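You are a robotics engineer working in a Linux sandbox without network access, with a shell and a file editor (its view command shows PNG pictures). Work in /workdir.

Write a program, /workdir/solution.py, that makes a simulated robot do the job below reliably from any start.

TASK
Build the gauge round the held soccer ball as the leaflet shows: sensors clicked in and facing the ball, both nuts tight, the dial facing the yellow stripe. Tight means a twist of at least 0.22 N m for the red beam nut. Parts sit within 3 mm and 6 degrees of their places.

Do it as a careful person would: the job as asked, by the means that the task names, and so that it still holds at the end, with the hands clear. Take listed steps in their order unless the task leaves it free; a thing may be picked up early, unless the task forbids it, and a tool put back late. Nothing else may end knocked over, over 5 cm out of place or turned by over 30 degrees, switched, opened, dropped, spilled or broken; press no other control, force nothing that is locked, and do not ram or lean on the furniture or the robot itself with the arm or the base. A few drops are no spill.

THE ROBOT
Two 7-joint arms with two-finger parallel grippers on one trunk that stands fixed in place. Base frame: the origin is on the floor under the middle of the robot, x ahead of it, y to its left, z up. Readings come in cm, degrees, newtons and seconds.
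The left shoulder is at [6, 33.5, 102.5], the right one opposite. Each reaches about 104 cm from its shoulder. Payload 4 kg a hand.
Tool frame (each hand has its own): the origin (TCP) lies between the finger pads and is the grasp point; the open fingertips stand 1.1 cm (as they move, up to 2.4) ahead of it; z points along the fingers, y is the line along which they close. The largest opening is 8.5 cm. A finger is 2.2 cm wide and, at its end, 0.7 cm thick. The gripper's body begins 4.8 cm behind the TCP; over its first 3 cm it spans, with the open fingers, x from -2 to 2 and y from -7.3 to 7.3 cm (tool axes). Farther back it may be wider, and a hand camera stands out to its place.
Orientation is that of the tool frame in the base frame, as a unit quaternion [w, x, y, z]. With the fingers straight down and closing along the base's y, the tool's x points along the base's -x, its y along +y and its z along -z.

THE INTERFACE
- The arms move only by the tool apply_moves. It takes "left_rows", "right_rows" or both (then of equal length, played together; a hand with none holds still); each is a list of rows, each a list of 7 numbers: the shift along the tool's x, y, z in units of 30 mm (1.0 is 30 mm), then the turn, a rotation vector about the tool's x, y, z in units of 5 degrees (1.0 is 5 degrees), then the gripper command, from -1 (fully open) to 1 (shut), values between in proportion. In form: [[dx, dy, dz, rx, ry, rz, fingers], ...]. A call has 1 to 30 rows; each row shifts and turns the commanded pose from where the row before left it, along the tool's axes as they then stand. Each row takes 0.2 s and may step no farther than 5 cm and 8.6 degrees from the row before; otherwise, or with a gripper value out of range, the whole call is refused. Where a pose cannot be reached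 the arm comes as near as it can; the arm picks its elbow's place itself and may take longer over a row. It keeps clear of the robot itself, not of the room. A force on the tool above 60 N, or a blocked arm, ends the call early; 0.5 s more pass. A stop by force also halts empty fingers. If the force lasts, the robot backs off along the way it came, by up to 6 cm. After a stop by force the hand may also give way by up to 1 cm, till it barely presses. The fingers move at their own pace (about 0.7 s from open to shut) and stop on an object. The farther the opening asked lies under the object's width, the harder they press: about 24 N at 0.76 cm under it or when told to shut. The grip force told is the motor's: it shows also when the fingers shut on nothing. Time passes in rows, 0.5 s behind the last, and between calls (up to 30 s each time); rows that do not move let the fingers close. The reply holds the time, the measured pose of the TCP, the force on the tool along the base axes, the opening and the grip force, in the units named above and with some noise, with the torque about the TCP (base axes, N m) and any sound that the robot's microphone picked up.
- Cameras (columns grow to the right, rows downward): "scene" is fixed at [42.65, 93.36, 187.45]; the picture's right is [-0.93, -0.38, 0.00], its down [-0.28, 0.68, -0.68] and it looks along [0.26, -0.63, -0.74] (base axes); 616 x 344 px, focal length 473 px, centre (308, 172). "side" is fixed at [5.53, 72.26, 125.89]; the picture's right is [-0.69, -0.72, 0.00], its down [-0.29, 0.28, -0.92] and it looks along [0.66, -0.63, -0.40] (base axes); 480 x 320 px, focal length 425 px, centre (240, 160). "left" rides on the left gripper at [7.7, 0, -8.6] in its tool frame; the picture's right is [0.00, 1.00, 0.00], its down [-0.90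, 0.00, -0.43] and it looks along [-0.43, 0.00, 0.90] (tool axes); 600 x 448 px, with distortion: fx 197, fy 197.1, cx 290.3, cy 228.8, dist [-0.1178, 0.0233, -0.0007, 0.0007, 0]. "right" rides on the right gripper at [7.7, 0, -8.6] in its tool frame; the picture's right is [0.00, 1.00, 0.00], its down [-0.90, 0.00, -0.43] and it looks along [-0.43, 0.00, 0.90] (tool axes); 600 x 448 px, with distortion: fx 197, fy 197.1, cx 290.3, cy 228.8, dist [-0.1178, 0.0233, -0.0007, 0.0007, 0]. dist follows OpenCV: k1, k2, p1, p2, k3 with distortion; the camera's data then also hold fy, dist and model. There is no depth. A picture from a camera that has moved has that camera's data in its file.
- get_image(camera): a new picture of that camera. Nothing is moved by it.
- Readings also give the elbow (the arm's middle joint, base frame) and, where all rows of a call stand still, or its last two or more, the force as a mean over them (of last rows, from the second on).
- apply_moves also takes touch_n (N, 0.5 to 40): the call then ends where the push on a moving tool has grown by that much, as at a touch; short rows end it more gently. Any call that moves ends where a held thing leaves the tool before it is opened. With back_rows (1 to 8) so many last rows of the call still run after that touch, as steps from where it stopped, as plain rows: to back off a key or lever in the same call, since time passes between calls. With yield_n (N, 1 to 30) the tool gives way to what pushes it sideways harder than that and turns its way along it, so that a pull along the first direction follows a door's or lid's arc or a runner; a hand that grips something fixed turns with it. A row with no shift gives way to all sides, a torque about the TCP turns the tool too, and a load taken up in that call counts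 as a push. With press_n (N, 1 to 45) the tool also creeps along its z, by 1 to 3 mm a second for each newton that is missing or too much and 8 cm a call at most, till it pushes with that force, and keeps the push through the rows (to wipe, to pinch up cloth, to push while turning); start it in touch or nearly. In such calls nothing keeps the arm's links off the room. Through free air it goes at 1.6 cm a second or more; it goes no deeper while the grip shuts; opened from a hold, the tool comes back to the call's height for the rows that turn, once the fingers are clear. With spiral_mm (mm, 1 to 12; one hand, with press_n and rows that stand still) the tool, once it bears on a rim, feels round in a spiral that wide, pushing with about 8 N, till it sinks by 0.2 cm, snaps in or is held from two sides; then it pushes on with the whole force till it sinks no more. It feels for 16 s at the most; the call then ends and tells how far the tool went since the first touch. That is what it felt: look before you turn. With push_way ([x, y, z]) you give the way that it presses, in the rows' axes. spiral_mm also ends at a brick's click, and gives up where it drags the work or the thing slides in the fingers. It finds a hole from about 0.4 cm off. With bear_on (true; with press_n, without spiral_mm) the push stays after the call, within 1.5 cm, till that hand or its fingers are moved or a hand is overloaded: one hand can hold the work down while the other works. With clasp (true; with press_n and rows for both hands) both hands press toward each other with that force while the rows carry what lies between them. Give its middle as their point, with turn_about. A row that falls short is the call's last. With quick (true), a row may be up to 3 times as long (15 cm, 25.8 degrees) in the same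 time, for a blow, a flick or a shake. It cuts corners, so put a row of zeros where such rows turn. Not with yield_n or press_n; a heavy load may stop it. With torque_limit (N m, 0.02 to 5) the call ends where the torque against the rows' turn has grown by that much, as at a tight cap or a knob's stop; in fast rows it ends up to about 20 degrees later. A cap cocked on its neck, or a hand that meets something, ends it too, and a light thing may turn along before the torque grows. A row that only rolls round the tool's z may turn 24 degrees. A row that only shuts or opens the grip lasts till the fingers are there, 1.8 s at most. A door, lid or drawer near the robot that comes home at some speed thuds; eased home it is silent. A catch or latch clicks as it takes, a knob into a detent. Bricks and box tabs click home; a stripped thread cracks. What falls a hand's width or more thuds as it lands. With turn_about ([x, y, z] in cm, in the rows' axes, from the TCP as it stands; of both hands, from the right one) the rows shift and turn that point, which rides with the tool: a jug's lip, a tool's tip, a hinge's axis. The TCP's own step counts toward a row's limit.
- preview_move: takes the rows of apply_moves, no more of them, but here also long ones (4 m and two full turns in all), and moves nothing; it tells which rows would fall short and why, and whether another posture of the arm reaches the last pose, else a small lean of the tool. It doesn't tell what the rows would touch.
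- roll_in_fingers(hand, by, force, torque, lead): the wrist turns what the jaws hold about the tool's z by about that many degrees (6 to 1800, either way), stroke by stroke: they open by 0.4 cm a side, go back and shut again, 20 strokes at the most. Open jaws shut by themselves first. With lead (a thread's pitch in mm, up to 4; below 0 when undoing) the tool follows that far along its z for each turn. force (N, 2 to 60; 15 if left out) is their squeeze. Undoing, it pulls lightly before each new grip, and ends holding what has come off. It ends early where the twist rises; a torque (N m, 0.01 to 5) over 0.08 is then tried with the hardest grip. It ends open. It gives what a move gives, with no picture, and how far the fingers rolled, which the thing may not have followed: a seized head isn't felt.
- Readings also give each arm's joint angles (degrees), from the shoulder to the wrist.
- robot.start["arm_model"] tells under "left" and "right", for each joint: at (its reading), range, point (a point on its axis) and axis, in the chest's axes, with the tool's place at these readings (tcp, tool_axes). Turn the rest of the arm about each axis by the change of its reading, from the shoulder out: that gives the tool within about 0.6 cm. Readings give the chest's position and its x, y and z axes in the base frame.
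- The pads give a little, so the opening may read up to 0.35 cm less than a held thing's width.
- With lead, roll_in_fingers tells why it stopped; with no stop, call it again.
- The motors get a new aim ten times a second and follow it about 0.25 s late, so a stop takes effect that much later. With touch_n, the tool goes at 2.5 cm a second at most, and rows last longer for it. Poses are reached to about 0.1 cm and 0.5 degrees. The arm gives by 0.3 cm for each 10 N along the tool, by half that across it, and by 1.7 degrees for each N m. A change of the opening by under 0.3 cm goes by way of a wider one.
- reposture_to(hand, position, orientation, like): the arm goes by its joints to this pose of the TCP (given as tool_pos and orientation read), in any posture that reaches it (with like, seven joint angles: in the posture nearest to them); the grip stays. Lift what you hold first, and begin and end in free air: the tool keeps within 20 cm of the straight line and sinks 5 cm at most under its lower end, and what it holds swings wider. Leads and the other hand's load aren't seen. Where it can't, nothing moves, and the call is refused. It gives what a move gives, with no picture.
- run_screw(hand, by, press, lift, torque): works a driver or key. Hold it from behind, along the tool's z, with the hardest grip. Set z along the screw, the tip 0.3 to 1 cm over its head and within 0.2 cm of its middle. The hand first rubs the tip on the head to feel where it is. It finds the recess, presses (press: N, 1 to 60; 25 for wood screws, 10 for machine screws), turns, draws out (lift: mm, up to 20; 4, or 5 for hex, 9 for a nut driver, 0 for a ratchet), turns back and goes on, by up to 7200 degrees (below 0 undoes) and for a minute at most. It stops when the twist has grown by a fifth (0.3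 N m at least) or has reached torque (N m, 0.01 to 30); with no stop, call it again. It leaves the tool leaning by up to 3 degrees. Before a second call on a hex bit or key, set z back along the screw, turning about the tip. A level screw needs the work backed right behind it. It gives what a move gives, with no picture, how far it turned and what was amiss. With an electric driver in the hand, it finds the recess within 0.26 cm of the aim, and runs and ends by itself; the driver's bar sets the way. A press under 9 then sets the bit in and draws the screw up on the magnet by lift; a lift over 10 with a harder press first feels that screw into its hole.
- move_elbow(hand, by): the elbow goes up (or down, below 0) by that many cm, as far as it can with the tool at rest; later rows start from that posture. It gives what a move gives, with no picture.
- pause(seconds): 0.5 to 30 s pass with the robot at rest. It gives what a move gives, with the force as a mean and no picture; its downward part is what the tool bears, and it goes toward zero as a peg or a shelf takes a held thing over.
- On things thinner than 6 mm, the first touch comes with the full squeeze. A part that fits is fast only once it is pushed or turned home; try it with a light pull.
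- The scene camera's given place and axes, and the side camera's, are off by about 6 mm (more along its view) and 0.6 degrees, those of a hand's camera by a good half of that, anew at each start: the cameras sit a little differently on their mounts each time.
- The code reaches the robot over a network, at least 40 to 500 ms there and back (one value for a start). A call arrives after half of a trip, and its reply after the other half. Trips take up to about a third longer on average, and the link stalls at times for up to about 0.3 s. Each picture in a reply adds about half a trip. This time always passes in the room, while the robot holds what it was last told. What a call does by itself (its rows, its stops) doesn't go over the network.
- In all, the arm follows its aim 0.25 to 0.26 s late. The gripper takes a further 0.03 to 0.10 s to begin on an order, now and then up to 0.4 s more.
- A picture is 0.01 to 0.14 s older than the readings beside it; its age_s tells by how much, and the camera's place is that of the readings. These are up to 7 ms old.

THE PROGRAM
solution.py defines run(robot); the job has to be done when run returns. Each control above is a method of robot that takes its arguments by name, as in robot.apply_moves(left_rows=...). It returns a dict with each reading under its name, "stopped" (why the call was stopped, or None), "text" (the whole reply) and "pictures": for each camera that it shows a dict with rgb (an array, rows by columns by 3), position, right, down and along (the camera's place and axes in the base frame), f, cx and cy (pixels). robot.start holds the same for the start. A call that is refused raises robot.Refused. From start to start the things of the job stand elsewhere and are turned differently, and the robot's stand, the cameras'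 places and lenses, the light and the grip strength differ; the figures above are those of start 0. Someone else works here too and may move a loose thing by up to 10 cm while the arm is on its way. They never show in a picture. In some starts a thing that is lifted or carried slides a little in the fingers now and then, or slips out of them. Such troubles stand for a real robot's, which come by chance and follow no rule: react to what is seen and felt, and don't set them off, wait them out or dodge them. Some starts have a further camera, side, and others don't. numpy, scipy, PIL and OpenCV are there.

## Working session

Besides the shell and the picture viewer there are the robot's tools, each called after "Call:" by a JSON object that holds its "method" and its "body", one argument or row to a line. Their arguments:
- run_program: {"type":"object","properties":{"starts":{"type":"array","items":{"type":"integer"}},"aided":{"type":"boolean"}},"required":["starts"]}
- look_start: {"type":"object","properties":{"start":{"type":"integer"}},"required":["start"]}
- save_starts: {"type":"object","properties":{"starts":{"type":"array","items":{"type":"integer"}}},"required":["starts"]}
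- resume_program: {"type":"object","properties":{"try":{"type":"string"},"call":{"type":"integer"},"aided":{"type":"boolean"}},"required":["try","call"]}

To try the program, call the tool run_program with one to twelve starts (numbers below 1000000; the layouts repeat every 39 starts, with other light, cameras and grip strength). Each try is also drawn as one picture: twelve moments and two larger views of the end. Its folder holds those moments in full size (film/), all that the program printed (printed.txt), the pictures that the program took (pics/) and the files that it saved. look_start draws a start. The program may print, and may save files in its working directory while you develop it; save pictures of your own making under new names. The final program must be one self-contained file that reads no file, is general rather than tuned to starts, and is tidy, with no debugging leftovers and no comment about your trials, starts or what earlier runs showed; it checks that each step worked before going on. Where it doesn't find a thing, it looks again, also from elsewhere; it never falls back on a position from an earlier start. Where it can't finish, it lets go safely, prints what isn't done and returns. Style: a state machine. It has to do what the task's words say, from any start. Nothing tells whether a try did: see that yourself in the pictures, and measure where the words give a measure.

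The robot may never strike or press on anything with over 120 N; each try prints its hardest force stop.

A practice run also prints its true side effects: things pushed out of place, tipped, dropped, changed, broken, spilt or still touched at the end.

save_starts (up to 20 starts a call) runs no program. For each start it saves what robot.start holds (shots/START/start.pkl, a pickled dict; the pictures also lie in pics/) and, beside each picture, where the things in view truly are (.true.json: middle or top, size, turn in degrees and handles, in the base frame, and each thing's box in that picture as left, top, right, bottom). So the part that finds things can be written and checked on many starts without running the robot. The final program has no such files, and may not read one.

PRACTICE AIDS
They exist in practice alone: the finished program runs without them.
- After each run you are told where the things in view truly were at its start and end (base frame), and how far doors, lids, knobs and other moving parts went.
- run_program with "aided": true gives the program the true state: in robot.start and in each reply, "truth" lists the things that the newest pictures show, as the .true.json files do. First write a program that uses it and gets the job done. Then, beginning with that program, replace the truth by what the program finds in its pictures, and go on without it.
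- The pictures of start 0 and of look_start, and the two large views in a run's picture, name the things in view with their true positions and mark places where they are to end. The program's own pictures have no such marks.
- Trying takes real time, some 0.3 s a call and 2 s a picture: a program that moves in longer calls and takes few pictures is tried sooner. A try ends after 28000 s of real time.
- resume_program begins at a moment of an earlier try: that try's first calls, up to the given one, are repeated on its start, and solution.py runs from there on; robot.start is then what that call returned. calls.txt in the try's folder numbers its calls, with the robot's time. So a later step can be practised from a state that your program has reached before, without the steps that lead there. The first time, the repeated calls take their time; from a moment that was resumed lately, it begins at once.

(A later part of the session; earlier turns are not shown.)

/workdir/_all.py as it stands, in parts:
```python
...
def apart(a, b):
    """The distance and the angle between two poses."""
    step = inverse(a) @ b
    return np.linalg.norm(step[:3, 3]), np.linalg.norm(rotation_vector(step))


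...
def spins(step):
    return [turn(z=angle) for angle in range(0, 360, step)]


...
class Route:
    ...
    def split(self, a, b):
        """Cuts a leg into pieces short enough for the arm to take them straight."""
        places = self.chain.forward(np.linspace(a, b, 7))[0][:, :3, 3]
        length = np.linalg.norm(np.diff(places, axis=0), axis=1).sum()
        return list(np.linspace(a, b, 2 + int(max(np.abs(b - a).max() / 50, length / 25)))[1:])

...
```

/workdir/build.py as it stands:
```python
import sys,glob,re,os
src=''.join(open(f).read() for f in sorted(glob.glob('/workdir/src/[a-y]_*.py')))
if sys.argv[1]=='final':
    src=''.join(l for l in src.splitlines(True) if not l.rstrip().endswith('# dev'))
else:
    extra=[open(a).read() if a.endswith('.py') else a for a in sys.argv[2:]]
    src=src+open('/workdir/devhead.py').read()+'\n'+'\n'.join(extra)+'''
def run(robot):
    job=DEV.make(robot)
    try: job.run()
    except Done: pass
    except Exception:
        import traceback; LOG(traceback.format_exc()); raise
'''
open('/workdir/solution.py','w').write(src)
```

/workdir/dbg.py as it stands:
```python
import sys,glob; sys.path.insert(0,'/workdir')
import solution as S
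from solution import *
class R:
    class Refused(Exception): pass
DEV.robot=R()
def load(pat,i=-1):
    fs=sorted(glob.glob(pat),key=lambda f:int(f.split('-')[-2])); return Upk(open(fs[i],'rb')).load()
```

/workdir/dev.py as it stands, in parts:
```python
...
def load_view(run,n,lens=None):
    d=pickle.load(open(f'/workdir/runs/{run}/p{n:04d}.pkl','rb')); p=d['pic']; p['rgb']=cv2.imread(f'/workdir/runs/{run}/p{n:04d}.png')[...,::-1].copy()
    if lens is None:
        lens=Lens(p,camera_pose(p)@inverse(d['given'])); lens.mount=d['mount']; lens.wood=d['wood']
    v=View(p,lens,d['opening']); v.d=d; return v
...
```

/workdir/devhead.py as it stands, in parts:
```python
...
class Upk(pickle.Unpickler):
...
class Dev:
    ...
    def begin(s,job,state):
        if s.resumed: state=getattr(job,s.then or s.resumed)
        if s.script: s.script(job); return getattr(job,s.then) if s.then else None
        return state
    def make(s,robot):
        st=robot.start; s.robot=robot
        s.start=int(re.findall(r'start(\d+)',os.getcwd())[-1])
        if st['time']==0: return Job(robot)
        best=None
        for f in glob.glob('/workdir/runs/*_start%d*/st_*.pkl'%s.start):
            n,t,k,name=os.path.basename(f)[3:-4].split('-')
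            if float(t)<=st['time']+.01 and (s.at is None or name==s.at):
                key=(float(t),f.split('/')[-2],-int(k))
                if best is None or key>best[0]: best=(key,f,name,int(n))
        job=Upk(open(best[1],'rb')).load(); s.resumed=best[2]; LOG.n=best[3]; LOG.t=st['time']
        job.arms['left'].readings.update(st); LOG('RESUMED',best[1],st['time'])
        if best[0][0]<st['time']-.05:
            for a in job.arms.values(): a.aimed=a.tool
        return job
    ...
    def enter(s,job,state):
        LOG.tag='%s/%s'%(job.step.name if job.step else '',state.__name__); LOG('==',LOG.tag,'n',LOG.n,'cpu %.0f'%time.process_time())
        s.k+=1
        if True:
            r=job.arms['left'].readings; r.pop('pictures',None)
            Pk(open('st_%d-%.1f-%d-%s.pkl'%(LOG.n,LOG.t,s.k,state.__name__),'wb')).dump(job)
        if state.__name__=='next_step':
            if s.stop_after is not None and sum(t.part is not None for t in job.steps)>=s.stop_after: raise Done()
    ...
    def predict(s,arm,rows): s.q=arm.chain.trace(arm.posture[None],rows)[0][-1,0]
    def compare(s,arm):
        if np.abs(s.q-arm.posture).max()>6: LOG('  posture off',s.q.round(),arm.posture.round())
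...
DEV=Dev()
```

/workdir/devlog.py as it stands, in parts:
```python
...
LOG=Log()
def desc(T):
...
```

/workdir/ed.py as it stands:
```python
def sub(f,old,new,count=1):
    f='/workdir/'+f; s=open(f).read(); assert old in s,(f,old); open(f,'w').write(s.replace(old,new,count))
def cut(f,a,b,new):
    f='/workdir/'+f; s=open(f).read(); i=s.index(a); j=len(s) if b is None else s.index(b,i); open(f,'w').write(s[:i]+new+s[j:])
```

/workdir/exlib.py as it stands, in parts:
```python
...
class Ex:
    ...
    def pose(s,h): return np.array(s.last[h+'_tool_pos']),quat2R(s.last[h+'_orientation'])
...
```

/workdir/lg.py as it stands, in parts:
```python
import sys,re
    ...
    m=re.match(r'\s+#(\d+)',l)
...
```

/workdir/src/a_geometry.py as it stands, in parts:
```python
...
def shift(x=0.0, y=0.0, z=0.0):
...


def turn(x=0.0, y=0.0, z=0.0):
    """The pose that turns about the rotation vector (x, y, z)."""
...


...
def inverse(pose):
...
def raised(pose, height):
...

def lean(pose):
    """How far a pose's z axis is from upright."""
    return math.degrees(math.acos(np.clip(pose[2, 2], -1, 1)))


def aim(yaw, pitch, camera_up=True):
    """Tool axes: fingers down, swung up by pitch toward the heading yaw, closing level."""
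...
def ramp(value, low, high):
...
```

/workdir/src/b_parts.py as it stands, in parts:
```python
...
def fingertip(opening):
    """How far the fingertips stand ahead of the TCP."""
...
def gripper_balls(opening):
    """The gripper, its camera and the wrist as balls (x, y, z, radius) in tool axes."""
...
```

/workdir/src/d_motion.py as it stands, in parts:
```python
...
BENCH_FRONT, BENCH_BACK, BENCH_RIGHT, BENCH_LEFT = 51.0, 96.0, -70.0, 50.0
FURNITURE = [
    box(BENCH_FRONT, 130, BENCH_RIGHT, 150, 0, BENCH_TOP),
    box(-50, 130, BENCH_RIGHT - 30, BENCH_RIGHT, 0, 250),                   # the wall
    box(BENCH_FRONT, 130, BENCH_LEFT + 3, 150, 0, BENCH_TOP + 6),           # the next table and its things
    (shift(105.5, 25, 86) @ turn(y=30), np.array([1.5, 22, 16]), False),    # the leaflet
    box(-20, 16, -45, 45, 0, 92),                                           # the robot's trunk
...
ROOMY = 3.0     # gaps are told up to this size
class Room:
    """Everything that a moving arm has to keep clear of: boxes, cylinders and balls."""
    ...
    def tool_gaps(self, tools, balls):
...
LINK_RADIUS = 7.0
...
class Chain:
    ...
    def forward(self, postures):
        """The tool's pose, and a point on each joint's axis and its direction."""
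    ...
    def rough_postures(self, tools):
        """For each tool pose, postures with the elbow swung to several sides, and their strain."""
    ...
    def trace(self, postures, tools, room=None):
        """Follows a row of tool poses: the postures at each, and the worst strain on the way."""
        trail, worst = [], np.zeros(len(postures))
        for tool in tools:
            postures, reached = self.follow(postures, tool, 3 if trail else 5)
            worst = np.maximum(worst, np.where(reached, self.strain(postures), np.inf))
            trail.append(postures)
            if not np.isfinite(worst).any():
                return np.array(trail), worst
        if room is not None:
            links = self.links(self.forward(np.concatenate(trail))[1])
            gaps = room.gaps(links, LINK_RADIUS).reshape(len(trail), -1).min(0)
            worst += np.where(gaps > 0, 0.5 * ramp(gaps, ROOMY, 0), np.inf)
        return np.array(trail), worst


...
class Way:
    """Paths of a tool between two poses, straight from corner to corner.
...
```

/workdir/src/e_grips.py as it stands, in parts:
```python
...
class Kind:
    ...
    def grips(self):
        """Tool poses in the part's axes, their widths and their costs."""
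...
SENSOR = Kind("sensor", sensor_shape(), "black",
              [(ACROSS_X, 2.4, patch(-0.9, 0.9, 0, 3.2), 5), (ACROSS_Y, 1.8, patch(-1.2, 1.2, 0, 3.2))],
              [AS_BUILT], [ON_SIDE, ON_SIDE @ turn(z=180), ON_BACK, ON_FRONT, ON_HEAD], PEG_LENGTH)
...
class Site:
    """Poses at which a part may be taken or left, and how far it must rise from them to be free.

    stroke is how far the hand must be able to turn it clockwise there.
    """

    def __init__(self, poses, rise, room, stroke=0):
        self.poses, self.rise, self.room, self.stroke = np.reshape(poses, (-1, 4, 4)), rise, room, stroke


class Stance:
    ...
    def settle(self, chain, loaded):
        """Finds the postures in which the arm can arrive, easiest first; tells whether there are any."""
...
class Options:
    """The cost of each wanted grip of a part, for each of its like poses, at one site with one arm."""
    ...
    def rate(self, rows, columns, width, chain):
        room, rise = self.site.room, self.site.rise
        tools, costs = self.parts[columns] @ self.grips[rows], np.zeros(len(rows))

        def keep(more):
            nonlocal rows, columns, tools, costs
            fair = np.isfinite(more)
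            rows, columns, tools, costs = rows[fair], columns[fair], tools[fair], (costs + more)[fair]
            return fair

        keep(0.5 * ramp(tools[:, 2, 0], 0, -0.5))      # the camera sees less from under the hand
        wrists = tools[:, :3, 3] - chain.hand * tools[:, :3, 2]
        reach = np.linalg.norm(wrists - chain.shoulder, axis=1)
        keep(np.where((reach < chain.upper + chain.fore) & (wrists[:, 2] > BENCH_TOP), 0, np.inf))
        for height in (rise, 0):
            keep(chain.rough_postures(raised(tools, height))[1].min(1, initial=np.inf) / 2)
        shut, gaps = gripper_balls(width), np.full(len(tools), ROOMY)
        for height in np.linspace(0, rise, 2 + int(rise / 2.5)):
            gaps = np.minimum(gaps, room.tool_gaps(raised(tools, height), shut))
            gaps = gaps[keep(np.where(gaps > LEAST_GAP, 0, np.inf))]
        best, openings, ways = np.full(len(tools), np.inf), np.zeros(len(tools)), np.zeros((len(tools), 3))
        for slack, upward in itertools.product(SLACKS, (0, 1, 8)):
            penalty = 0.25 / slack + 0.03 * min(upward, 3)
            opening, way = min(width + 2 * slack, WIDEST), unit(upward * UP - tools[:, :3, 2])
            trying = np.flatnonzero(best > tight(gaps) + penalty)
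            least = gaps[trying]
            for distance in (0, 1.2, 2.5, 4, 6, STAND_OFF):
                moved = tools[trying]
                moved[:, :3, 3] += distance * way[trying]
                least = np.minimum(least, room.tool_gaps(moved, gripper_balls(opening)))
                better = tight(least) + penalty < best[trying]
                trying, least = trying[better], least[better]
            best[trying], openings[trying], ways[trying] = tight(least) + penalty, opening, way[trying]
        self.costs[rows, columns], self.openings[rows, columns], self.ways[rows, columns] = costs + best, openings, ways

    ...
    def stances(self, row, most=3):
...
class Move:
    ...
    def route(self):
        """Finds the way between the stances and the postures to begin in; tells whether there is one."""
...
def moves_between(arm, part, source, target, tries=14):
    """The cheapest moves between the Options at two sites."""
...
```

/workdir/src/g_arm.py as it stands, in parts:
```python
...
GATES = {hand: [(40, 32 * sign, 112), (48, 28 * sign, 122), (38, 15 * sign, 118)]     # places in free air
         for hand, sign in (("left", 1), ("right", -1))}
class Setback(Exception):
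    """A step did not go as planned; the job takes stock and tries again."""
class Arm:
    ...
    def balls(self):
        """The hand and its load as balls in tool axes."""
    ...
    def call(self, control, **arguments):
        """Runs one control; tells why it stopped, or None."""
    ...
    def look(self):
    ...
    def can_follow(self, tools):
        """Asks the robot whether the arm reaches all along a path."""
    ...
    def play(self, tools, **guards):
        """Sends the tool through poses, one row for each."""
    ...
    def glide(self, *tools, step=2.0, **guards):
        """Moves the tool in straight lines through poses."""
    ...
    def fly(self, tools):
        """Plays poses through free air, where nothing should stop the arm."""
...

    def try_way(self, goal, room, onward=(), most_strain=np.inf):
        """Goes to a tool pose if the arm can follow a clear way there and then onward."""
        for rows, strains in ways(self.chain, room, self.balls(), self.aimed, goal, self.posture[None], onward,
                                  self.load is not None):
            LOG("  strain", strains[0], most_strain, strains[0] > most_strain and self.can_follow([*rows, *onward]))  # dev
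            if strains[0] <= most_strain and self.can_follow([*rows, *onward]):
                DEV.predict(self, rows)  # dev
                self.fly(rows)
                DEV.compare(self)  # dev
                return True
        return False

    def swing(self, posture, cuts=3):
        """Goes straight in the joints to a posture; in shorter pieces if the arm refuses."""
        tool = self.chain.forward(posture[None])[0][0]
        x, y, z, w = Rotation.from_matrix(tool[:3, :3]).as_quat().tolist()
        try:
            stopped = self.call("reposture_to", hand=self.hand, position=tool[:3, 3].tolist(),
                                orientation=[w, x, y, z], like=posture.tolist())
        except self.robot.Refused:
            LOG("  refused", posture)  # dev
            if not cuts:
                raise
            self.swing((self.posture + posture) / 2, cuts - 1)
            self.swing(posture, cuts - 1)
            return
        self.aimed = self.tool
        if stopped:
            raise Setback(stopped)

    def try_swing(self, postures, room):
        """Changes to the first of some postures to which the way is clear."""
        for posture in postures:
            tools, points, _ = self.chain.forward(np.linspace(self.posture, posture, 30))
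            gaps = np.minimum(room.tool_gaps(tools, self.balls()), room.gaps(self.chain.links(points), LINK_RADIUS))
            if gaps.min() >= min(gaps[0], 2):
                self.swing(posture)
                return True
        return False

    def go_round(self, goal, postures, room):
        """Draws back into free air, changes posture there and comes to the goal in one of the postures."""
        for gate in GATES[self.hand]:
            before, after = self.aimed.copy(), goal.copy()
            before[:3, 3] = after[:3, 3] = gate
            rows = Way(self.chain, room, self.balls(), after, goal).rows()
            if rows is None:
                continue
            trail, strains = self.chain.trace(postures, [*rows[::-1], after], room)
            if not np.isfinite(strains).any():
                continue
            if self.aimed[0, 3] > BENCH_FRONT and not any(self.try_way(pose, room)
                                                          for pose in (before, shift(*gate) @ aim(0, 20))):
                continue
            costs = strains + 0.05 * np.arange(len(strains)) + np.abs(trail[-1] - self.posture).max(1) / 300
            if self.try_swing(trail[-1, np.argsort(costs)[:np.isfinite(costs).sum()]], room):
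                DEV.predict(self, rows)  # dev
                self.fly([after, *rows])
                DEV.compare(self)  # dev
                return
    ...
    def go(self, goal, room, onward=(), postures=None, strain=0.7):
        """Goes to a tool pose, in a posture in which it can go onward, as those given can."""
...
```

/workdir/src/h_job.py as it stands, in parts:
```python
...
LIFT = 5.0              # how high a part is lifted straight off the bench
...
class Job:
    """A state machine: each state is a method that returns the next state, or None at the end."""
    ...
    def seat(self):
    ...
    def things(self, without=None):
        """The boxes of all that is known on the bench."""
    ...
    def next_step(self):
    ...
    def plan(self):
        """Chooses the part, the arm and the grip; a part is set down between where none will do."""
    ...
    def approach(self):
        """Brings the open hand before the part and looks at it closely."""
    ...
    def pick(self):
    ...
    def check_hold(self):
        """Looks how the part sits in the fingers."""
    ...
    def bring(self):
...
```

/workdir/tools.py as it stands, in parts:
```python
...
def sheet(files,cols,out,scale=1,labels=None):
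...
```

```bash
cd /workdir; cat > e1.py <<'E'
from ed import *
sub('src/d_motion.py','''        if room is not None:
            links = self.links(self.forward(np.concatenate(trail))[1])
            gaps = room.gaps(links, LINK_RADIUS).reshape(len(trail), -1).min(0)
            worst += np.where(gaps > 0, 0.5 * ramp(gaps, ROOMY, 0), np.inf)
''','''        if room is not None:
            links = self.links(self.forward(np.concatenate(trail))[1])
            gaps = room.gaps(links, LINK_RADIUS).reshape(len(trail), -1).min(0)
            to_wall = links[:, 3, 1].reshape(len(trail), -1).min(0) - BENCH_RIGHT      # the elbow may swing farther
            worst += np.where((gaps > 0) & (to_wall > 10), 0.5 * ramp(gaps, ROOMY, 0) + 2 * ramp(to_wall, 20, 10), np.inf)
''')
sub('src/g_arm.py','most_strain=np.inf):','most_strain=3.0):')
cut('src/g_arm.py','    def try_swing(','    def go(','''    def try_swing(self, postures, room):
        """Changes to the first of some postures to which the way is clear."""
        for posture in postures:
            tools, points, _ = self.chain.forward(np.linspace(self.posture, posture, 40))
            gaps = np.minimum(room.tool_gaps(tools, self.balls()), room.gaps(self.chain.links(points), LINK_RADIUS))
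            if (gaps > np.minimum(gaps[0] - 0.1 + 0.3 * np.arange(40), 2)).all():
                return self.swing(posture)
        return False

    def go_round(self, goal, postures, room):
        """Draws back into free air, changes posture there and comes to the goal in one of the postures."""
        for gate in GATES[self.hand]:
            after = moved_to(goal, gate)
            rows = Way(self.chain, room, self.balls(), after, goal).rows()
            if rows is None:
                continue
            trail, strains = self.chain.trace(postures, [*rows[::-1], after], room)
            costs = strains + 0.05 * np.arange(len(strains)) + np.abs(trail[-1] - self.posture).max(1) / 300
            choices = trail[-1, np.argsort(costs)[:(costs < costs.min() + 1).sum()]]
            retreats = (moved_to(self.aimed, gate), raised(self.aimed, 8), raised(self.aimed, 18), shift(*gate) @ aim(0, 20))
            if len(choices) and (self.aimed[0, 3] < BENCH_FRONT and self.try_swing(choices, room) or
                                 any(self.try_way(pose, room) and self.try_swing(choices, room) for pose in retreats)):
                DEV.predict(self, rows)  # dev
                self.fly([after, *rows])
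                DEV.compare(self)  # dev
                return
        raise Setback(f"the {self.hand} arm finds no way to its next place")

''')
cut('src/g_arm.py','    def swing(','    def try_swing(','''    def swing(self, posture, cuts=3):
        """Goes straight in the joints to a posture, in shorter pieces if need be; tells whether it got there."""
        tool = self.chain.forward(posture[None])[0][0]
        x, y, z, w = Rotation.from_matrix(tool[:3, :3]).as_quat().tolist()
        try:
            stopped = self.call("reposture_to", hand=self.hand, position=tool[:3, 3].tolist(),
                                orientation=[w, x, y, z], like=posture.tolist())
        except self.robot.Refused:
            LOG("  refused", posture)  # dev
            return cuts > 0 and self.swing((self.posture + posture) / 2, cuts - 1) and self.swing(posture, cuts - 1)
        self.aimed = self.tool
        if stopped:
            raise Setback(stopped)
        return True

''')
sub('src/a_geometry.py','def lean(pose):','''def moved_to(pose, place):
    return shift(*(place - pose[:3, 3])) @ pose


def lean(pose):''')
sub('src/g_arm.py','''            LOG("  strain", strains[0], most_strain, strains[0] > most_strain and self.can_follow([*rows, *onward]))  # dev
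''','''            LOG("  strain", strains[0], most_strain)  # dev
''')
E
python3 e1.py; python3 build.py dev "DEV.stop_after=6"
cat > t18.py <<'E'
from dbg import *
job=load('runs/012_start0/*next_step.pkl')
job.step=job.steps[7]; part=[p for p in job.parts if p.kind is SENSOR][0]
room=job.room(without=part)
G,Wd,Cs=SENSOR.grips
print(len(G))
for h in (0,0.3,0.65,0.9):
  for tilt,sh in ((0,0),(3,0.1)):
    P=job.seat@shift(-sh,0,h)@turn(y=-tilt)
    out=[]
    for i in np.flatnonzero(Wd==2.4):
        T=P@G[i]
        if T[0,2]<0.2 or T[2,0]<0: continue
        g0=room.tool_gaps(T[None],gripper_balls(2.4))[0]; g1=room.tool_gaps(T[None],gripper_balls(2.8))[0]
        out.append((round(g0,2),round(g1,2),round(Cs[i],2),desc(inverse(shift(*P[:3,3]))@T)))
    print('h',h,'tilt',tilt)
    out.sort(reverse=True); best=9
    for o in out:
        if o[2]<best-0.15: print('  ',*o); best=o[2]
        if o[0]<-0.4: break
E
python3 t18.py
```

```text
4344
h 0 tilt 0
   -0.23 -0.38 2.99 p[-1.7  0.   4.6] yaw-0 pitch30 camup
   -0.27 -0.42 2.63 p[-1.5  0.   4.6] yaw-0 pitch30 camup
   -0.38 -0.47 2.33 p[-1.3  0.   4.6] yaw-0 pitch30 camup
h 0 tilt 3
   0.0 -0.2 3.15 p[-2.2  0.2  4. ] yaw-3 pitch45 camup
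   -0.04 -0.24 2.82 p[-1.9  0.2  4.2] yaw-4 pitch40 camup
   -0.04 -0.24 2.43 p[-1.7  0.2  4.2] yaw-4 pitch40 camup
   -0.06 -0.24 2.21 p[-1.5  0.2  4.3] yaw-4 pitch40 camup
   -0.13 -0.28 1.95 p[-1.4  0.2  4.2] yaw-4 pitch40 camup
   -0.2 -0.36 1.77 p[-1.3  0.2  4.1] yaw-4 pitch40 camup
   -0.37 -0.53 1.57 p[-0.9  0.2  3.9] yaw-4 pitch40 camup
h 0.3 tilt 0
   -0.08 -0.23 2.99 p[-1.7  0.   4.6] yaw-0 pitch30 camup
   -0.16 -0.27 2.63 p[-1.5  0.   4.6] yaw-0 pitch30 camup
   -0.26 -0.41 2.26 p[-1.5  0.   4.4] yaw-0 pitch35 camup
   -0.32 -0.48 2.04 p[-1.2  0.   4.4] yaw-0 pitch35 camup
h 0.3 tilt 3
   0.01 -0.19 3.15 p[-2.3  0.2  3.8] yaw-3 pitch50 camup
   0.01 -0.19 2.93 p[-2.3  0.2  3.8] yaw-3 pitch50 camup
   -0.01 -0.2 2.55 p[-2.1  0.2  3.8] yaw-3 pitch50 camup
   -0.03 -0.23 2.34 p[-1.8  0.2  4. ] yaw-3 pitch45 camup
   -0.06 -0.23 2.11 p[-1.6  0.2  4. ] yaw-3 pitch45 camup
   -0.07 -0.25 1.95 p[-1.4  0.2  4.2] yaw-4 pitch40 camup
   -0.08 -0.27 1.77 p[-1.3  0.2  4.1] yaw-4 pitch40 camup
   -0.27 -0.42 1.53 p[-1.1  0.2  3.8] yaw-4 pitch40 camup
h 0.65 tilt 0
   0.03 -0.16 2.99 p[-1.7  0.   4.6] yaw-0 pitch30 camup
   -0.04 -0.21 2.59 p[-1.7  0.   4.4] yaw-0 pitch35 camup
   -0.1 -0.25 2.26 p[-1.5  0.   4.4] yaw-0 pitch35 camup
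   -0.21 -0.31 2.04 p[-1.2  0.   4.4] yaw-0 pitch35 camup
   -0.35 -0.5 1.77 p[-1.3  0.   4.1] yaw-0 pitch40 camup
h 0.65 tilt 3
   0.02 -0.18 3.2 p[-2.6  0.2  3.3] yaw-2 pitch60 camup
   0.02 -0.18 2.89 p[-2.6  0.2  3.3] yaw-2 pitch60 camup
   0.01 -0.19 2.45 p[-2.2  0.2  3.6] yaw-2 pitch55 camup
   -0.02 -0.22 2.11 p[-1.9  0.2  3.7] yaw-3 pitch50 camup
   -0.06 -0.24 1.93 p[-1.3  0.2  4.1] yaw-3 pitch45 camup
   -0.07 -0.27 1.77 p[-1.3  0.2  4.1] yaw-4 pitch40 camup
   -0.17 -0.28 1.53 p[-1.1  0.2  3.8] yaw-4 pitch40 camup
h 0.9 tilt 0
   0.06 -0.12 2.91 p[-1.7  0.   4.4] yaw-0 pitch35 camup
   0.04 -0.15 2.59 p[-1.7  0.   4.4] yaw-0 pitch35 camup
   0.02 -0.16 2.26 p[-1.5  0.   4.4] yaw-0 pitch35 camup
   -0.16 -0.31 1.95 p[-1.4  0.   4.2] yaw-0 pitch40 camup
   -0.24 -0.39 1.77 p[-1.3  0.   4.1] yaw-0 pitch40 camup
h 0.9 tilt 3
   0.02 -0.18 3.2 p[-2.6  0.2  3.3] yaw-2 pitch60 camup
   0.02 -0.18 2.96 p[-2.6  0.2  3.3] yaw-1 pitch65 camup
   0.02 -0.18 2.6 p[-2.4  0.2  3.4] yaw-2 pitch60 camup
   0.01 -0.18 2.25 p[-2.1  0.2  3.6] yaw-2 pitch55 camup
   -0.02 -0.22 1.92 p[-1.6  0.2  3.7] yaw-3 pitch50 camup
   -0.05 -0.22 1.74 p[-1.4  0.2  3.8] yaw-3 pitch50 camup
   -0.17 -0.26 1.53 p[-1.1  0.2  3.8] yaw-4 pitch40 camup
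   -0.32 -0.47 1.36 p[-0.9  0.2  3.4] yaw-3 pitch45 camup
```

```bash
cd /workdir; cat > t18.py <<'E'
from dbg import *
job=load('runs/012_start0/*next_step.pkl')
job.step=job.steps[7]; part=[p for p in job.parts if p.kind is SENSOR][0]
ball=Room([FURNITURE[0]],[*job.ball,11]); rest=Room(job.things(part),[])
def grip(pitch,depth,off):
    # world-like axes at the sensor: x away from the robot
    return shift(-0.9,0,3.2)@aim(0,pitch)@shift(off,0,depth-fingertip(2.4))
S0=shift(*job.seat[:3,3])
for depth in (1.1,1.4):
 for h in (0.55,):
  for tilt,yaw in ((0,0),(2,0),(0,2),(2,2),(1,3),(0,4),(3,3)):
    best=[]
    for pitch in range(25,75,5):
        for off in (-0.3,0,0.3):
            T=S0@shift(z=h)@turn(x=-tilt)@turn(z=-yaw)@grip(pitch,depth,off)
            b,r=ball.tool_gaps(T[None],gripper_balls(2.4))[0],rest.tool_gaps(T[None],gripper_balls(2.4))[0]
            best.append((round(min(b,r),2),pitch,off,round(b,2),round(r,2)))
    best.sort(reverse=True); print(depth,h,tilt,yaw,*[' '.join(map(str,b))+' |' for b in best[:4]])
E
python3 t18.py
```

```text
1.1 0.55 0 0 -0.11 30 0 -0.11 -0.09 | -0.11 30 -0.3 -0.11 0.16 | -0.14 35 0.3 -0.14 -0.03 | -0.14 35 0 -0.14 0.22 |
1.1 0.55 2 0 0.06 35 0 0.06 0.13 | 0.06 30 -0.3 0.06 0.13 | 0.05 40 0.3 0.05 0.12 | 0.04 40 0 0.04 0.13 |
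1.1 0.55 0 2 -0.01 35 0 -0.01 0.11 | -0.01 35 -0.3 -0.01 0.22 | -0.01 30 -0.3 -0.01 0.06 | -0.02 40 0.3 -0.02 0.18 |
1.1 0.55 2 2 0.09 50 0 0.09 0.09 | 0.09 45 0.3 0.12 0.09 | 0.09 45 0 0.09 0.09 | 0.09 40 0 0.1 0.09 |
1.1 0.55 1 3 0.08 50 0.3 0.08 0.13 | 0.07 45 0.3 0.07 0.13 | 0.07 40 0.3 0.07 0.11 | 0.07 35 -0.3 0.07 0.13 |
1.1 0.55 0 4 0.03 55 0.3 0.03 0.16 | 0.03 50 0.3 0.03 0.17 | 0.03 45 0.3 0.03 0.17 | 0.03 40 0.3 0.03 0.08 |
1.1 0.55 3 3 0.03 65 -0.3 0.05 0.03 | 0.01 60 -0.3 0.12 0.01 | 0.0 55 -0.3 0.13 0.0 | -0.0 50 -0.3 0.14 -0.0 |
1.4 0.55 0 0 -0.27 25 -0.3 -0.27 -0.27 | -0.28 30 0 -0.28 -0.24 | -0.28 30 -0.3 -0.28 0.01 | -0.3 35 -0.3 -0.3 0.27 |
1.4 0.55 2 0 -0.04 30 -0.3 -0.04 0.02 | -0.08 35 0 -0.08 0.04 | -0.08 35 -0.3 -0.08 0.14 | -0.12 40 0.3 -0.12 0.09 |
1.4 0.55 0 2 -0.16 35 0 -0.16 -0.06 | -0.16 30 -0.3 -0.16 -0.09 | -0.17 35 -0.3 -0.17 0.19 | -0.19 40 0.3 -0.19 -0.01 |
1.4 0.55 2 2 0.02 40 0 0.02 0.09 | 0.02 35 -0.3 0.02 0.1 | 0.01 40 -0.3 0.01 0.1 | -0.01 45 0.3 -0.01 0.06 |
1.4 0.55 1 3 -0.01 40 0 -0.01 0.12 | -0.01 35 -0.3 -0.01 0.14 | -0.02 40 -0.3 -0.02 0.14 | -0.03 45 0.3 -0.03 0.11 |
1.4 0.55 0 4 -0.05 45 0 -0.05 0.17 | -0.05 40 0 -0.05 0.12 | -0.05 40 -0.3 -0.05 0.16 | -0.05 35 -0.3 -0.05 0.08 |
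1.4 0.55 3 3 0.02 55 0 0.05 0.02 | 0.02 55 -0.3 0.03 0.02 | 0.02 50 0 0.09 0.02 | 0.02 50 -0.3 0.06 0.02 |
```

```bash
cd /workdir; cat > e1.py <<'E'
from ed import *
sub('src/e_grips.py','''    stroke is how far the hand must be able to turn it clockwise there.
    """

    def __init__(self, poses, rise, room, stroke=0):
        self.poses, self.rise, self.room, self.stroke = np.reshape(poses, (-1, 4, 4)), rise, room, stroke
''','''    stroke is how far the hand must be able to turn it clockwise there, and leeway how much of
    the usual clearance it may do without.
    """

    def __init__(self, poses, rise, room, stroke=0, leeway=0.0):
        self.poses, self.rise, self.room = np.reshape(poses, (-1, 4, 4)), rise, room
        self.stroke, self.leeway = stroke, leeway
''')
sub('src/e_grips.py','room.tool_gaps(raised(tools, height), shut))','room.tool_gaps(raised(tools, height), shut) + leeway)')
sub('src/e_grips.py','room.tool_gaps(moved, gripper_balls(opening)))','room.tool_gaps(moved, gripper_balls(opening)) + leeway)')
sub('src/e_grips.py','room, rise = self.site.room, self.site.rise','room, rise, leeway = self.site.room, self.site.rise, self.site.leeway')
E
python3 e1.py
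cat > x2.py <<'E'
def sensor_setup(job,i=7):
    job.step=job.steps[i]; sg=1 if i==7 else -1
    G=[turn(z=90*s)@shift(-0.9,0,3.2)@aim(0,40)@shift(0,0,1.3-fingertip(2.4)) for s in (1,-1)]
    SENSOR.__dict__['grips']=(np.array(G),np.array([2.4,2.4]),np.array([1.,1.]))
    def target(part):
        S0=shift(*job.seat[:3,3]); P=S0@shift(z=0.55)@turn(x=-2*sg)@turn(z=-2*sg)@inverse(S0)@job.seat
        return Site(P,3.0,job.room(without=part),0,0.4)
    Job.target=lambda s,p:target(p)
def script(job):
    sensor_setup(job)
    job.plan(); job.approach(); job.pick(); job.bring()
    DEV.enter(job,job.put)
    arm,leave=job.arm,job.move.leave
    at=lambda h: raised(leave.part,h-0.55)@inverse(arm.held)
    H=lambda: LOG('H',six(inverse(shift(*job.seat[:3,3]))@arm.tool@arm.held@inverse(job.seat)@shift(*job.seat[:3,3])),[ (t['centre'],t['yaw'],t['tilt']) for t in DEV.truth if 'sensor' in t['name']])
    arm.glide(at(1.3),step=.7,touch_n=3); job.check_hold(); H()
    arm.glide(at(1.3),step=.7,touch_n=3)
    for way in (-1,1):
        arm.glide(shift(y=way*1.0)@at(1.3),step=.1,touch_n=2); arm.play([arm.aimed]*3); H()
        arm.glide(at(1.3),step=.5)
    job.check_hold(); H()
    arm.glide(at(0.55),step=.15,touch_n=3); arm.play([arm.aimed]*3); arm.look(); H()
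DEV.script=script
E
python3 build.py dev x2.py; cat > t18.py <<'E'
from dbg import *
job=load('runs/012_start0/*next_step.pkl')
for i in (7,6):
    S.sensor_setup(job,i); job.plan()
E
python3 t18.py; tail -3 runs/012_start0/calls.txt; tail -3 runs/012_start0/log.txt
```

```text
172 461.8 s apply_moves
173 463.7 s apply_moves
174 464.1 s get_image
  #174 picture left
  match inspect [ 0.03  0.03 -0.04][-0.7  0.  -0.2] sup 0.97 n 91 sc 0.35 ERR [ 0.1   0.04 -0.03] tilt 0/1
== left carrier/next_step n 174 cpu 61Traceback (most recent call last):
  File "/workdir/t18.py", line 4, in <module>
    S.sensor_setup(job,i); job.plan()
                           ~~~~~~~~^^
  File "/workdir/solution.py", line 1749, in plan
    raise Setback("no way to take it to its place")
solution.Setback: no way to take it to its place
```

```bash
cd /workdir; cat > t18.py <<'E'
from dbg import *
job=load('runs/012_start0/*next_step.pkl')
for i in (7,6):
    S.sensor_setup(job,i)
    for part in [p for p in job.parts if p.kind is SENSOR]:
        site=job.target(part)
        for h,arm in job.arms.items():
            t=Options(SENSOR,site,arm.chain); s=Options(SENSOR,Site(part.pose,LIFT,site.room),arm.chain)
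            print(i,h,part.pose[:3,3],t.least,s.least)
        for g in SENSOR.grips[0]:
            for T in (site.poses[0]@g,part.pose@g): print('  ',desc(T),[site.room.tool_gaps(raised(T,z)[None],gripper_balls(2.4))[0].round(2) for z in (0,1,2,3,5)])
E
python3 t18.py
```

```text
7 left [ 58.1 -37.8  78.2] [1.98  inf] [inf inf]
7 right [ 58.1 -37.8  78.2] [1.98  inf] [0.66  inf]
   p[70.3  3.6 93.4] yaw-4 pitch40 camup [np.float64(0.05), np.float64(0.09), np.float64(0.09), np.float64(0.09), np.float64(0.09)]
   p[ 56.5 -37.7  82.3] yaw-4 pitch40 camup [np.float64(1.57), np.float64(1.94), np.float64(2.39), np.float64(2.97), np.float64(3.0)]
   p[73.5  3.5 93.4] yaw-180 pitch40 camup [np.float64(-0.23), np.float64(0.18), np.float64(0.18), np.float64(0.18), np.float64(0.18)]
   p[ 59.7 -37.9  82.3] yaw176 pitch40 camup [np.float64(1.57), np.float64(1.94), np.float64(2.39), np.float64(2.97), np.float64(3.0)]
7 left [ 57.7 -43.3  78.2] [1.98  inf] [inf inf]
7 right [ 57.7 -43.3  78.2] [1.98  inf] [0.84  inf]
   p[70.3  3.6 93.4] yaw-4 pitch40 camup [np.float64(0.05), np.float64(0.09), np.float64(0.09), np.float64(0.09), np.float64(0.09)]
   p[ 56.1 -43.2  82.3] yaw-4 pitch40 camup [np.float64(1.31), np.float64(1.32), np.float64(1.35), np.float64(1.59), np.float64(2.56)]
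   p[73.5  3.5 93.4] yaw-180 pitch40 camup [np.float64(-0.23), np.float64(0.18), np.float64(0.18), np.float64(0.18), np.float64(0.18)]
   p[ 59.3 -43.4  82.3] yaw176 pitch40 camup [np.float64(1.35), np.float64(1.32), np.float64(1.35), np.float64(1.59), np.float64(2.56)]
6 left [ 58.1 -37.8  78.2] [inf inf] [inf inf]
6 right [ 58.1 -37.8  78.2] [ inf 2.07] [0.66  inf]
   p[ 73.4 -23.1  93.4] yaw180 pitch40 camup [np.float64(-0.23), np.float64(0.18), np.float64(0.18), np.float64(0.18), np.float64(0.18)]
   p[ 56.5 -37.7  82.3] yaw-4 pitch40 camup [np.float64(1.57), np.float64(1.94), np.float64(2.39), np.float64(2.97), np.float64(3.0)]
   p[ 70.2 -23.2  93.4] yaw4 pitch40 camup [np.float64(0.05), np.float64(0.09), np.float64(0.09), np.float64(0.09), np.float64(0.09)]
   p[ 59.7 -37.9  82.3] yaw176 pitch40 camup [np.float64(1.57), np.float64(1.94), np.float64(2.39), np.float64(2.97), np.float64(3.0)]
6 left [ 57.7 -43.3  78.2] [inf inf] [inf inf]
6 right [ 57.7 -43.3  78.2] [ inf 2.07] [0.84  inf]
   p[ 73.4 -23.1  93.4] yaw180 pitch40 camup [np.float64(-0.23), np.float64(0.18), np.float64(0.18), np.float64(0.18), np.float64(0.18)]
   p[ 56.1 -43.2  82.3] yaw-4 pitch40 camup [np.float64(1.31), np.float64(1.32), np.float64(1.35), np.float64(1.59), np.float64(2.56)]
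   p[ 70.2 -23.2  93.4] yaw4 pitch40 camup [np.float64(0.05), np.float64(0.09), np.float64(0.09), np.float64(0.09), np.float64(0.09)]
   p[ 59.3 -43.4  82.3] yaw176 pitch40 camup [np.float64(1.35), np.float64(1.32), np.float64(1.35), np.float64(1.59), np.float64(2.56)]
```

```bash
cd /workdir; python3 - <<'E'
from ed import *
sub('x2.py',"for s in (1,-1)]\n    SENSOR.__dict__['grips']=(np.array(G),np.array([2.4,2.4]),np.array([1.,1.]))","@f for s in (1,-1) for f in spins(180)]\n    SENSOR.__dict__['grips']=(np.array(G),np.full(4,2.4),np.ones(4))")
E
python3 build.py dev x2.py; cat > t18.py <<'E'
from dbg import *
job=load('runs/012_start0/*next_step.pkl')
for i in (7,6):
    S.sensor_setup(job,i)
    for part in [p for p in job.parts if p.kind is SENSOR][:1]:
        site=job.target(part)
        for h,arm in list(job.arms.items())[1:]:
            t=Options(SENSOR,site,arm.chain); s=Options(SENSOR,Site(part.pose,LIFT,site.room),arm.chain)
            print(i,h,part.pose[:3,3],t.least,s.least)
            for r in range(4):
                for o,l in ((s,False),(t,True)):
                    for st in o.stances(r): print('  ',r,l,st.settle(arm.chain,l),getattr(st,'strain',0),desc(st.tool),desc(st.back),st.opening,None if st.postures is None else st.postures[0].round())
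            for m in moves_between(arm,part,s,t): print(m.cost,m.route(),m.strain)
E
python3 t18.py
```

```text
7 right [ 58.1 -37.8  78.2] [1.98 2.48  inf  inf] [0.66 1.18  inf  inf]
   0 False True 0.5470224667063335 p[ 56.5 -37.7  82.3] yaw-4 pitch40 camup p[ 51.4 -37.3  88.4] yaw-4 pitch40 camup 4.2 [ -34.   26.  -35.  138.  148.   24. -143.]
   0 True True 0.0 p[70.3  3.6 93.4] yaw-4 pitch40 camup p[65.1  4.  99.5] yaw-4 pitch40 camup 2.8 [ 41.  45.  -0.  68.  41.  44. -66.]
   1 False True 0.5468264665445268 p[ 56.5 -37.7  82.3] yaw-4 pitch40 camdown p[ 51.4 -37.3  88.4] yaw-4 pitch40 camdown 4.2 [-34.  26. -35. 138. 148.  24.  37.]
   1 True True 0.0 p[70.3  3.6 93.4] yaw-4 pitch40 camdown p[65.1  4.  99.5] yaw-4 pitch40 camdown 2.8 [ 41.  45.  -0.  68.  41.  44. 114.]
3.9281275866309486 True 0.24040144185388657
4.945181400946393 False None
6 right [ 58.1 -37.8  78.2] [ inf  inf 2.07 2.57] [0.66 1.18  inf  inf]
   0 False True 0.5470224667063335 p[ 56.5 -37.7  82.3] yaw-4 pitch40 camup p[ 51.4 -37.3  88.4] yaw-4 pitch40 camup 4.2 [ -34.   26.  -35.  138.  148.   24. -143.]
   1 False True 0.5468264665445268 p[ 56.5 -37.7  82.3] yaw-4 pitch40 camdown p[ 51.4 -37.3  88.4] yaw-4 pitch40 camdown 4.2 [-34.  26. -35. 138. 148.  24.  37.]
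   2 True True 0.0 p[ 70.2 -23.2  93.4] yaw4 pitch40 camup p[ 65.1 -23.6  99.5] yaw4 pitch40 camup 2.8 [-21.  39. -50.  98.  77.  33. -71.]
   3 True True 0.0 p[ 70.2 -23.2  93.4] yaw4 pitch40 camdown p[ 65.1 -23.6  99.5] yaw4 pitch40 camdown 2.8 [-21.  39. -50.  98.  77.  33. 109.]
```

```bash
cd /workdir; cat > t19.py <<'E'
from dbg import *
job=load('runs/012_start0/*next_step.pkl'); C=job.arms['right'].chain
for pitch in (20,25,30,35,40):
  for up in (True,False):
    T=np.array([shift(59.7,-38,82.3+z)@aim(176,pitch,up) for z in (0,3,5)])
    q,s=C.rough_postures(T); i=s[2].argmin(); print(pitch,up,s.min(1),q[2,i].round(), q[2,0].round())
E
python3 t19.py
```

```text
20 True [0.16 0.16 0.18] [ -18.   59.  -35.   53. -154.  -95.  -14.] [  -5.   56.    0.   53.    0.   92. -179.]
20 False [0. 0. 0.] [-5. 56.  0. 53.  0. 92.  1.] [-5. 56.  0. 53.  0. 92.  1.]
25 True [0.21 0.3  0.38] [ -15.   63.  -33.   44. -155. -103.  -12.] [  -5.   61.    0.   44.    0.  101. -179.]
25 False [0.01 0.06 0.12] [ -5.  61.   0.  44.   0. 101.   1.] [ -5.  61.   0.  44.   0. 101.   1.]
30 True [0.51 0.71 0.88] [ -13.   68.  -32.   34. -155. -112.   -9.] [  -5.   66.   -0.   34.    1.  110. -179.]
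30 False [0.24 0.41 0.57] [ -5.  66.  -0.  34.   1. 110.   1.] [ -5.  66.  -0.  34.   1. 110.   1.]
35 True [inf inf inf] [  -5.   74.    0.   20.    1.  122. -179.] [  -5.   74.    0.   20.    1.  122. -179.]
35 False [inf inf inf] [ -5.  74.   0.  20.   1. 122.   1.] [ -5.  74.   0.  20.   1. 122.   1.]
40 True [inf inf inf] [  -5.   83.   -0.    0.    1.  137. -179.] [  -5.   83.   -0.    0.    1.  137. -179.]
40 False [inf inf inf] [ -5.  83.  -0.   0.   1. 137.   1.] [ -5.  83.  -0.   0.   1. 137.   1.]
```

```bash
cd /workdir; python3 - <<'E'
from ed import *
sub('x2.py',"    job.plan(); job.approach()","    for k in range(4):\n        try: job.plan(); break\n        except Setback: LOG('again')\n    job.approach()")
E
python3 build.py dev x2.py
```

```text
(no output)
```

Call:
{"method": "resume_program", "body": {
  "try": "012_start0",
  "call": 174,
  "aided": true
}}

```text
start 0: the program ran to its end; ended at 512 s after 27 calls; force stops 0; side effects: frame sensor0 is still touched; gauged ball is still touched; frame post1 is still touched; picture: runs/015_start0/film.png
truly, at the start (base frame, cm): profile post middle [73.0, 17.1, 75.5], turned -82.0 degrees; square spacer middle [83.0, -36.9, 77.0], turned -119.0 degrees; sensor carrier middle [68.0, -40.7, 75.3], turned -87.0 degrees; profile post middle [69.0, 26.9, 75.5], turned -89.0 degrees; square spacer middle [81.5, -43.5, 77.0], turned -100.0 degrees; sensor carrier middle [70.0, -55.1, 75.3], turned -115.0 degrees; gauge beam middle [72.7, 34.2, 74.8], turned 4.0 degrees; gauge bush middle [58.8, -3.8, 75.2], turned -112.0 degrees; dial gauge middle [57.2, -49.9, 80.4], turned -94.0 degrees; distance sensor middle [58.1, -37.8, 79.3], turned -94.0 degrees; red beam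 nut middle [54.3, 12.2, 74.9], turned -88.0 degrees; distance sensor middle [57.7, -43.3, 79.3], turned -94.0 degrees; red beam nut middle [55.6, -29.2, 74.9], turned -75.0 degrees; soccer ball middle [71.8, -9.8, 90.1], turned 150.0 degrees
truly, at the end (base frame, cm): profile post middle [71.8, -27.3, 90.5], turned -90.0 degrees; square spacer middle [71.8, 7.7, 83.2], turned 180.0 degrees; sensor carrier middle [71.8, 5.9, 87.5], turned -90.0 degrees; profile post middle [71.8, 7.7, 90.5], turned -90.0 degrees; square spacer middle [71.8, -27.3, 83.2], turned -90.0 degrees; sensor carrier middle [71.8, -25.5, 87.5], turned 90.0 degrees; gauge beam middle [72.7, 34.2, 74.8], turned 4.0 degrees; gauge bush middle [58.8, -3.8, 75.2], turned -112.0 degrees; dial gauge middle [57.2, -49.9, 80.4], turned -94.0 degrees; distance sensor middle [71.8, 3.5, 90.4], turned -92.0 degrees; red beam nut middle [54.3, 12.2, 74.9], turned -88.0 degrees; distance sensor middle [57.7, -43.3, 79.3], turned -94.0 degrees; red beam nut middle [55.6, -29.2, 74.9], turned -75.0 degrees; soccer ball middle [71.8, -9.8, 90.1], turned 150.0 degrees; leaflet middle [105.0, 25.5, 87.3], turned -92.0 degrees
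```

```bash
cd /workdir; python3 lg.py 015_start0 0 999
```

```text
RESUMED /workdir/runs/012_start0/st_169-448.9-64-put.pkl 452.80
plan True 0 right 5.72 0.24 p[ 56.5 -37.7 82.3] yaw-4 pitch40 camup 4.20 -> p[70.3 3.6 93.4] yaw-4 pitch40 camup 2.80
 #171 t461.6 l apply18 p[ 39.96 32.01 111.97] F[0.0 -0.5 -0.7] T[-0.04 0.01 0.0] w0.01/17.5
 #173 t472.8 l apply3 p[ 42. 38.1 108.01] F[-0.2 0.3 0.1] T[-0.01 0.02 0.03] w0.01/17.4
 #174 t474.0 r apply1 p[ 42.12 -41.87 107.81] F[0.05 0.12 0.37] T[-0.03 0.03 -0.01] w4.19/0.1
 #176 t479.8 r apply10 p[ 51.33 -37.26 88.36] F[1.3 -0.2 0.0] T[-0.03 -0.04 0.02] w4.19/0.2
 posture off [-154. -28. -130. 138. -126. 33. 129.] [-147. -32. -121. 138. -120. 37. 122.]
 match approach [ 0.08 0.07 -0. ][-0. -0. -0.4] sup 0.93 n 115 sc 0.75 ERR [ 0.08 0.07 -0. ] tilt 0/0
 match approach+ [ 0.09 0.07 -0. ][-0. -0. -0.4] sup 0.93 n 115 sc 0.75 ERR [ 0.09 0.07 -0. ] tilt 0/0
 #178 t482.1 r apply3 p[ 52.95 -37.32 86.51] F[0.2 -1.1 -0.4] T[0.03 -0.01 0.01] w4.19/0.0
 #179 t485.2 r apply3 {touch_n: 6} p[ 56.63 -37.65 82.19] F[-0.5 0.3 -0.8] T[0.01 -0.05 -0.02] w4.19/0.0
 match between [-0.05 -0.04 0. ][0. 0. 0.] sup 0.98 n 121 sc 0.64 ERR [0.04 0.03 0. ] tilt 0/0
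 match between+ [-0.03 -0. 0.01][ 0. 0. -0.4] sup 0.95 n 251 sc 0.74 ERR [0.05 0.07 0.01] tilt 0/0
 #181 t487.7 r apply1 p[ 56.62 -37.63 82.23] F[-0.04 0.04 0.09] T[-0.01 0.05 -0.02] w2.42/23.7
 #182 t494.6 r apply30 p[70.33 3.68 96.12] F[0.3 -0.4 -0.5] T[0.04 -0.06 0.0] w2.42/24.3
 match hold [-0.06 -0. 0.02][-0. -0.3 -0. ] sup 1.00 n 70 sc 0.74 ERR [ 0.03 0.08 -0.02] tilt 3/2 prior [0.08 0.08 0.05]
 #184 t497.0 r apply3 {touch_n: 3} p[70.27 3.62 94.2 ] F[0.8 -1.3 -0.7] T[-0.04 0.0 0.04] w2.42/24.0
 match hold [-0.02 -0. 0.02][-0. 0.1 -0. ] sup 1.00 n 71 sc 0.66 ERR [ 0.11 0.11 -0.01] tilt 3/2 prior [0.11 0.11 0.01]
H [-0.09 0.03 1.33][-2.2 -0.3 -2.2] [([71.8 5.9 87.5] -90.0 0) ([71.8 -25.5 87.5] 90.0 0) ([71.8 3.4 91.3] -92.0 3) ([57.7 -43.3 79.3] -94.0 0)]
 #186 t498.8 r apply1 {touch_n: 3} p[70.29 3.59 94.26] F[0.2 -0.4 0.3] T[0.0 -0.02 0.06] w2.42/23.6
 #187 t500.9 r apply10 {touch_n: 2} p[70.18 3.23 94.45] F[-0.3 0.2 -0.5] T[0.0 0.01 -0.02] w2.42/23.9 row 6: TOUCH
 #188 t502.4 r apply3 p[70.18 3.23 94.45] F[-0.12 0.43 -0.05] T[0.02 -0.01 -0.02] w2.42/23.8
H [-0.18 -0.36 1.58][-2.1 -0.3 -2.3] [([71.8 5.9 87.5] -90.0 0) ([71.8 -25.5 87.5] 90.0 0) ([71.8 3.4 91.3] -92.0 3) ([57.7 -43.3 79.3] -94.0 0)]
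 #189 t503.4 r apply1 p[70.41 3.62 94.12] F[-0.7 -0.9 -1.1] T[-0.01 0.0 0.02] w2.42/23.6
 #190 t505.2 r apply11 {touch_n: 2} p[70.47 3.72 94.14] F[-0.6 -1.1 -1.0] T[0.02 0.01 -0.02] w2.42/23.5 row 5: TOUCH
 #191 t506.6 r apply3 p[70.45 3.7 94.02] F[-0.32 -0.56 0.02] T[0.0 0.04 0.06] w2.42/24.1
H [0.06 0.11 1.14][-2.3 0.1 -1.8] [([71.8 5.9 87.5] -90.0 0) ([71.8 -25.5 87.5] 90.0 0) ([71.8 3.4 91.3] -92.0 3) ([57.7 -43.3 79.3] -94.0 0)]
 #192 t507.7 r apply1 p[70.33 3.54 94.07] F[-0.8 0.0 -0.6] T[-0.03 -0.03 -0.02] w2.42/23.7
 match hold [-0.01 -0. 0.01][-0. 0.1 -0. ] sup 1.00 n 70 sc 0.69 ERR [0.06 0.12 0.04] tilt 2/2 prior [0.05 0.12 0.05]
H [-0.04 -0. 1.18][-1.6 -0.1 -1.7] [([71.8 5.9 87.5] -90.0 0) ([71.8 -25.5 87.5] 90.0 0) ([71.9 3.4 91.1] -92.0 2) ([57.7 -43.3 79.3] -94.0 0)]
 #194 t510.3 r apply5 {touch_n: 3} p[70.28 3.57 93.37] F[-0.6 -0.1 -0.1] T[-0.03 0.02 -0.07] w2.42/23.9
 #195 t511.7 r apply3 p[70.27 3.57 93.37] F[0.14 0.03 -0.17] T[0.0 0.03 0.01] w2.42/23.8
H [-0.1 0.02 0.48][-1.7 -0.1 -1.9] [([71.8 5.9 87.5] -90.0 0) ([71.8 -25.5 87.5] 90.0 0) ([71.8 3.5 90.4] -92.0 2) ([57.7 -43.3 79.3] -94.0 0)]
```

```bash
cd /workdir; head -3 runs/015_start0/calls.txt; tail -3 runs/015_start0/calls.txt; ls runs/015_start0 | grep st_; python3 - <<'E'
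from ed import *
cut('devhead.py',"        best=None\n","    k=0\n",'''        fs=sorted(glob.glob('/workdir/runs/%s/st_%d-*%s.pkl'%(*s.load,s.at or '')),key=lambda f:int(f.split('-')[-2])); f=fs[0]
        job=Upk(open(f,'rb')).load(); s.resumed=f.split('-')[-1][:-4]; LOG.n=s.load[1]; LOG.t=st['time']
        job.arms['left'].readings.update(st); LOG('RESUMED',f,st['time'])
        for a in job.arms.values():
            if apart(a.aimed,a.tool)[0]>.4: a.aimed=a.tool
        return job
''')
sub('devhead.py',"if s.script: s.script(job); return","if s.script: s.script(job); s.enter(job,job.finish); return")
E
```

```text
1 0.5 s preview_move
2 7.5 s apply_moves
3 7.6 s get_image
199 510.3 s apply_moves
200 511.7 s apply_moves
201 512.0 s get_image
st_183-494.6-1-put.pkl
```

```bash
cd /workdir; python3 - <<'E'
from dev import *
ims=[]
for n in (183,185,196):
    v=load_view('015_start0',n); ims.append(cv2.resize((255*(v.rgb[150:400,170:420]/255)**.75).astype(np.uint8),None,fx=2,fy=2,interpolation=cv2.INTER_CUBIC))
sheet(ims,3,'o.png')
E
```

```text
(no output)
```

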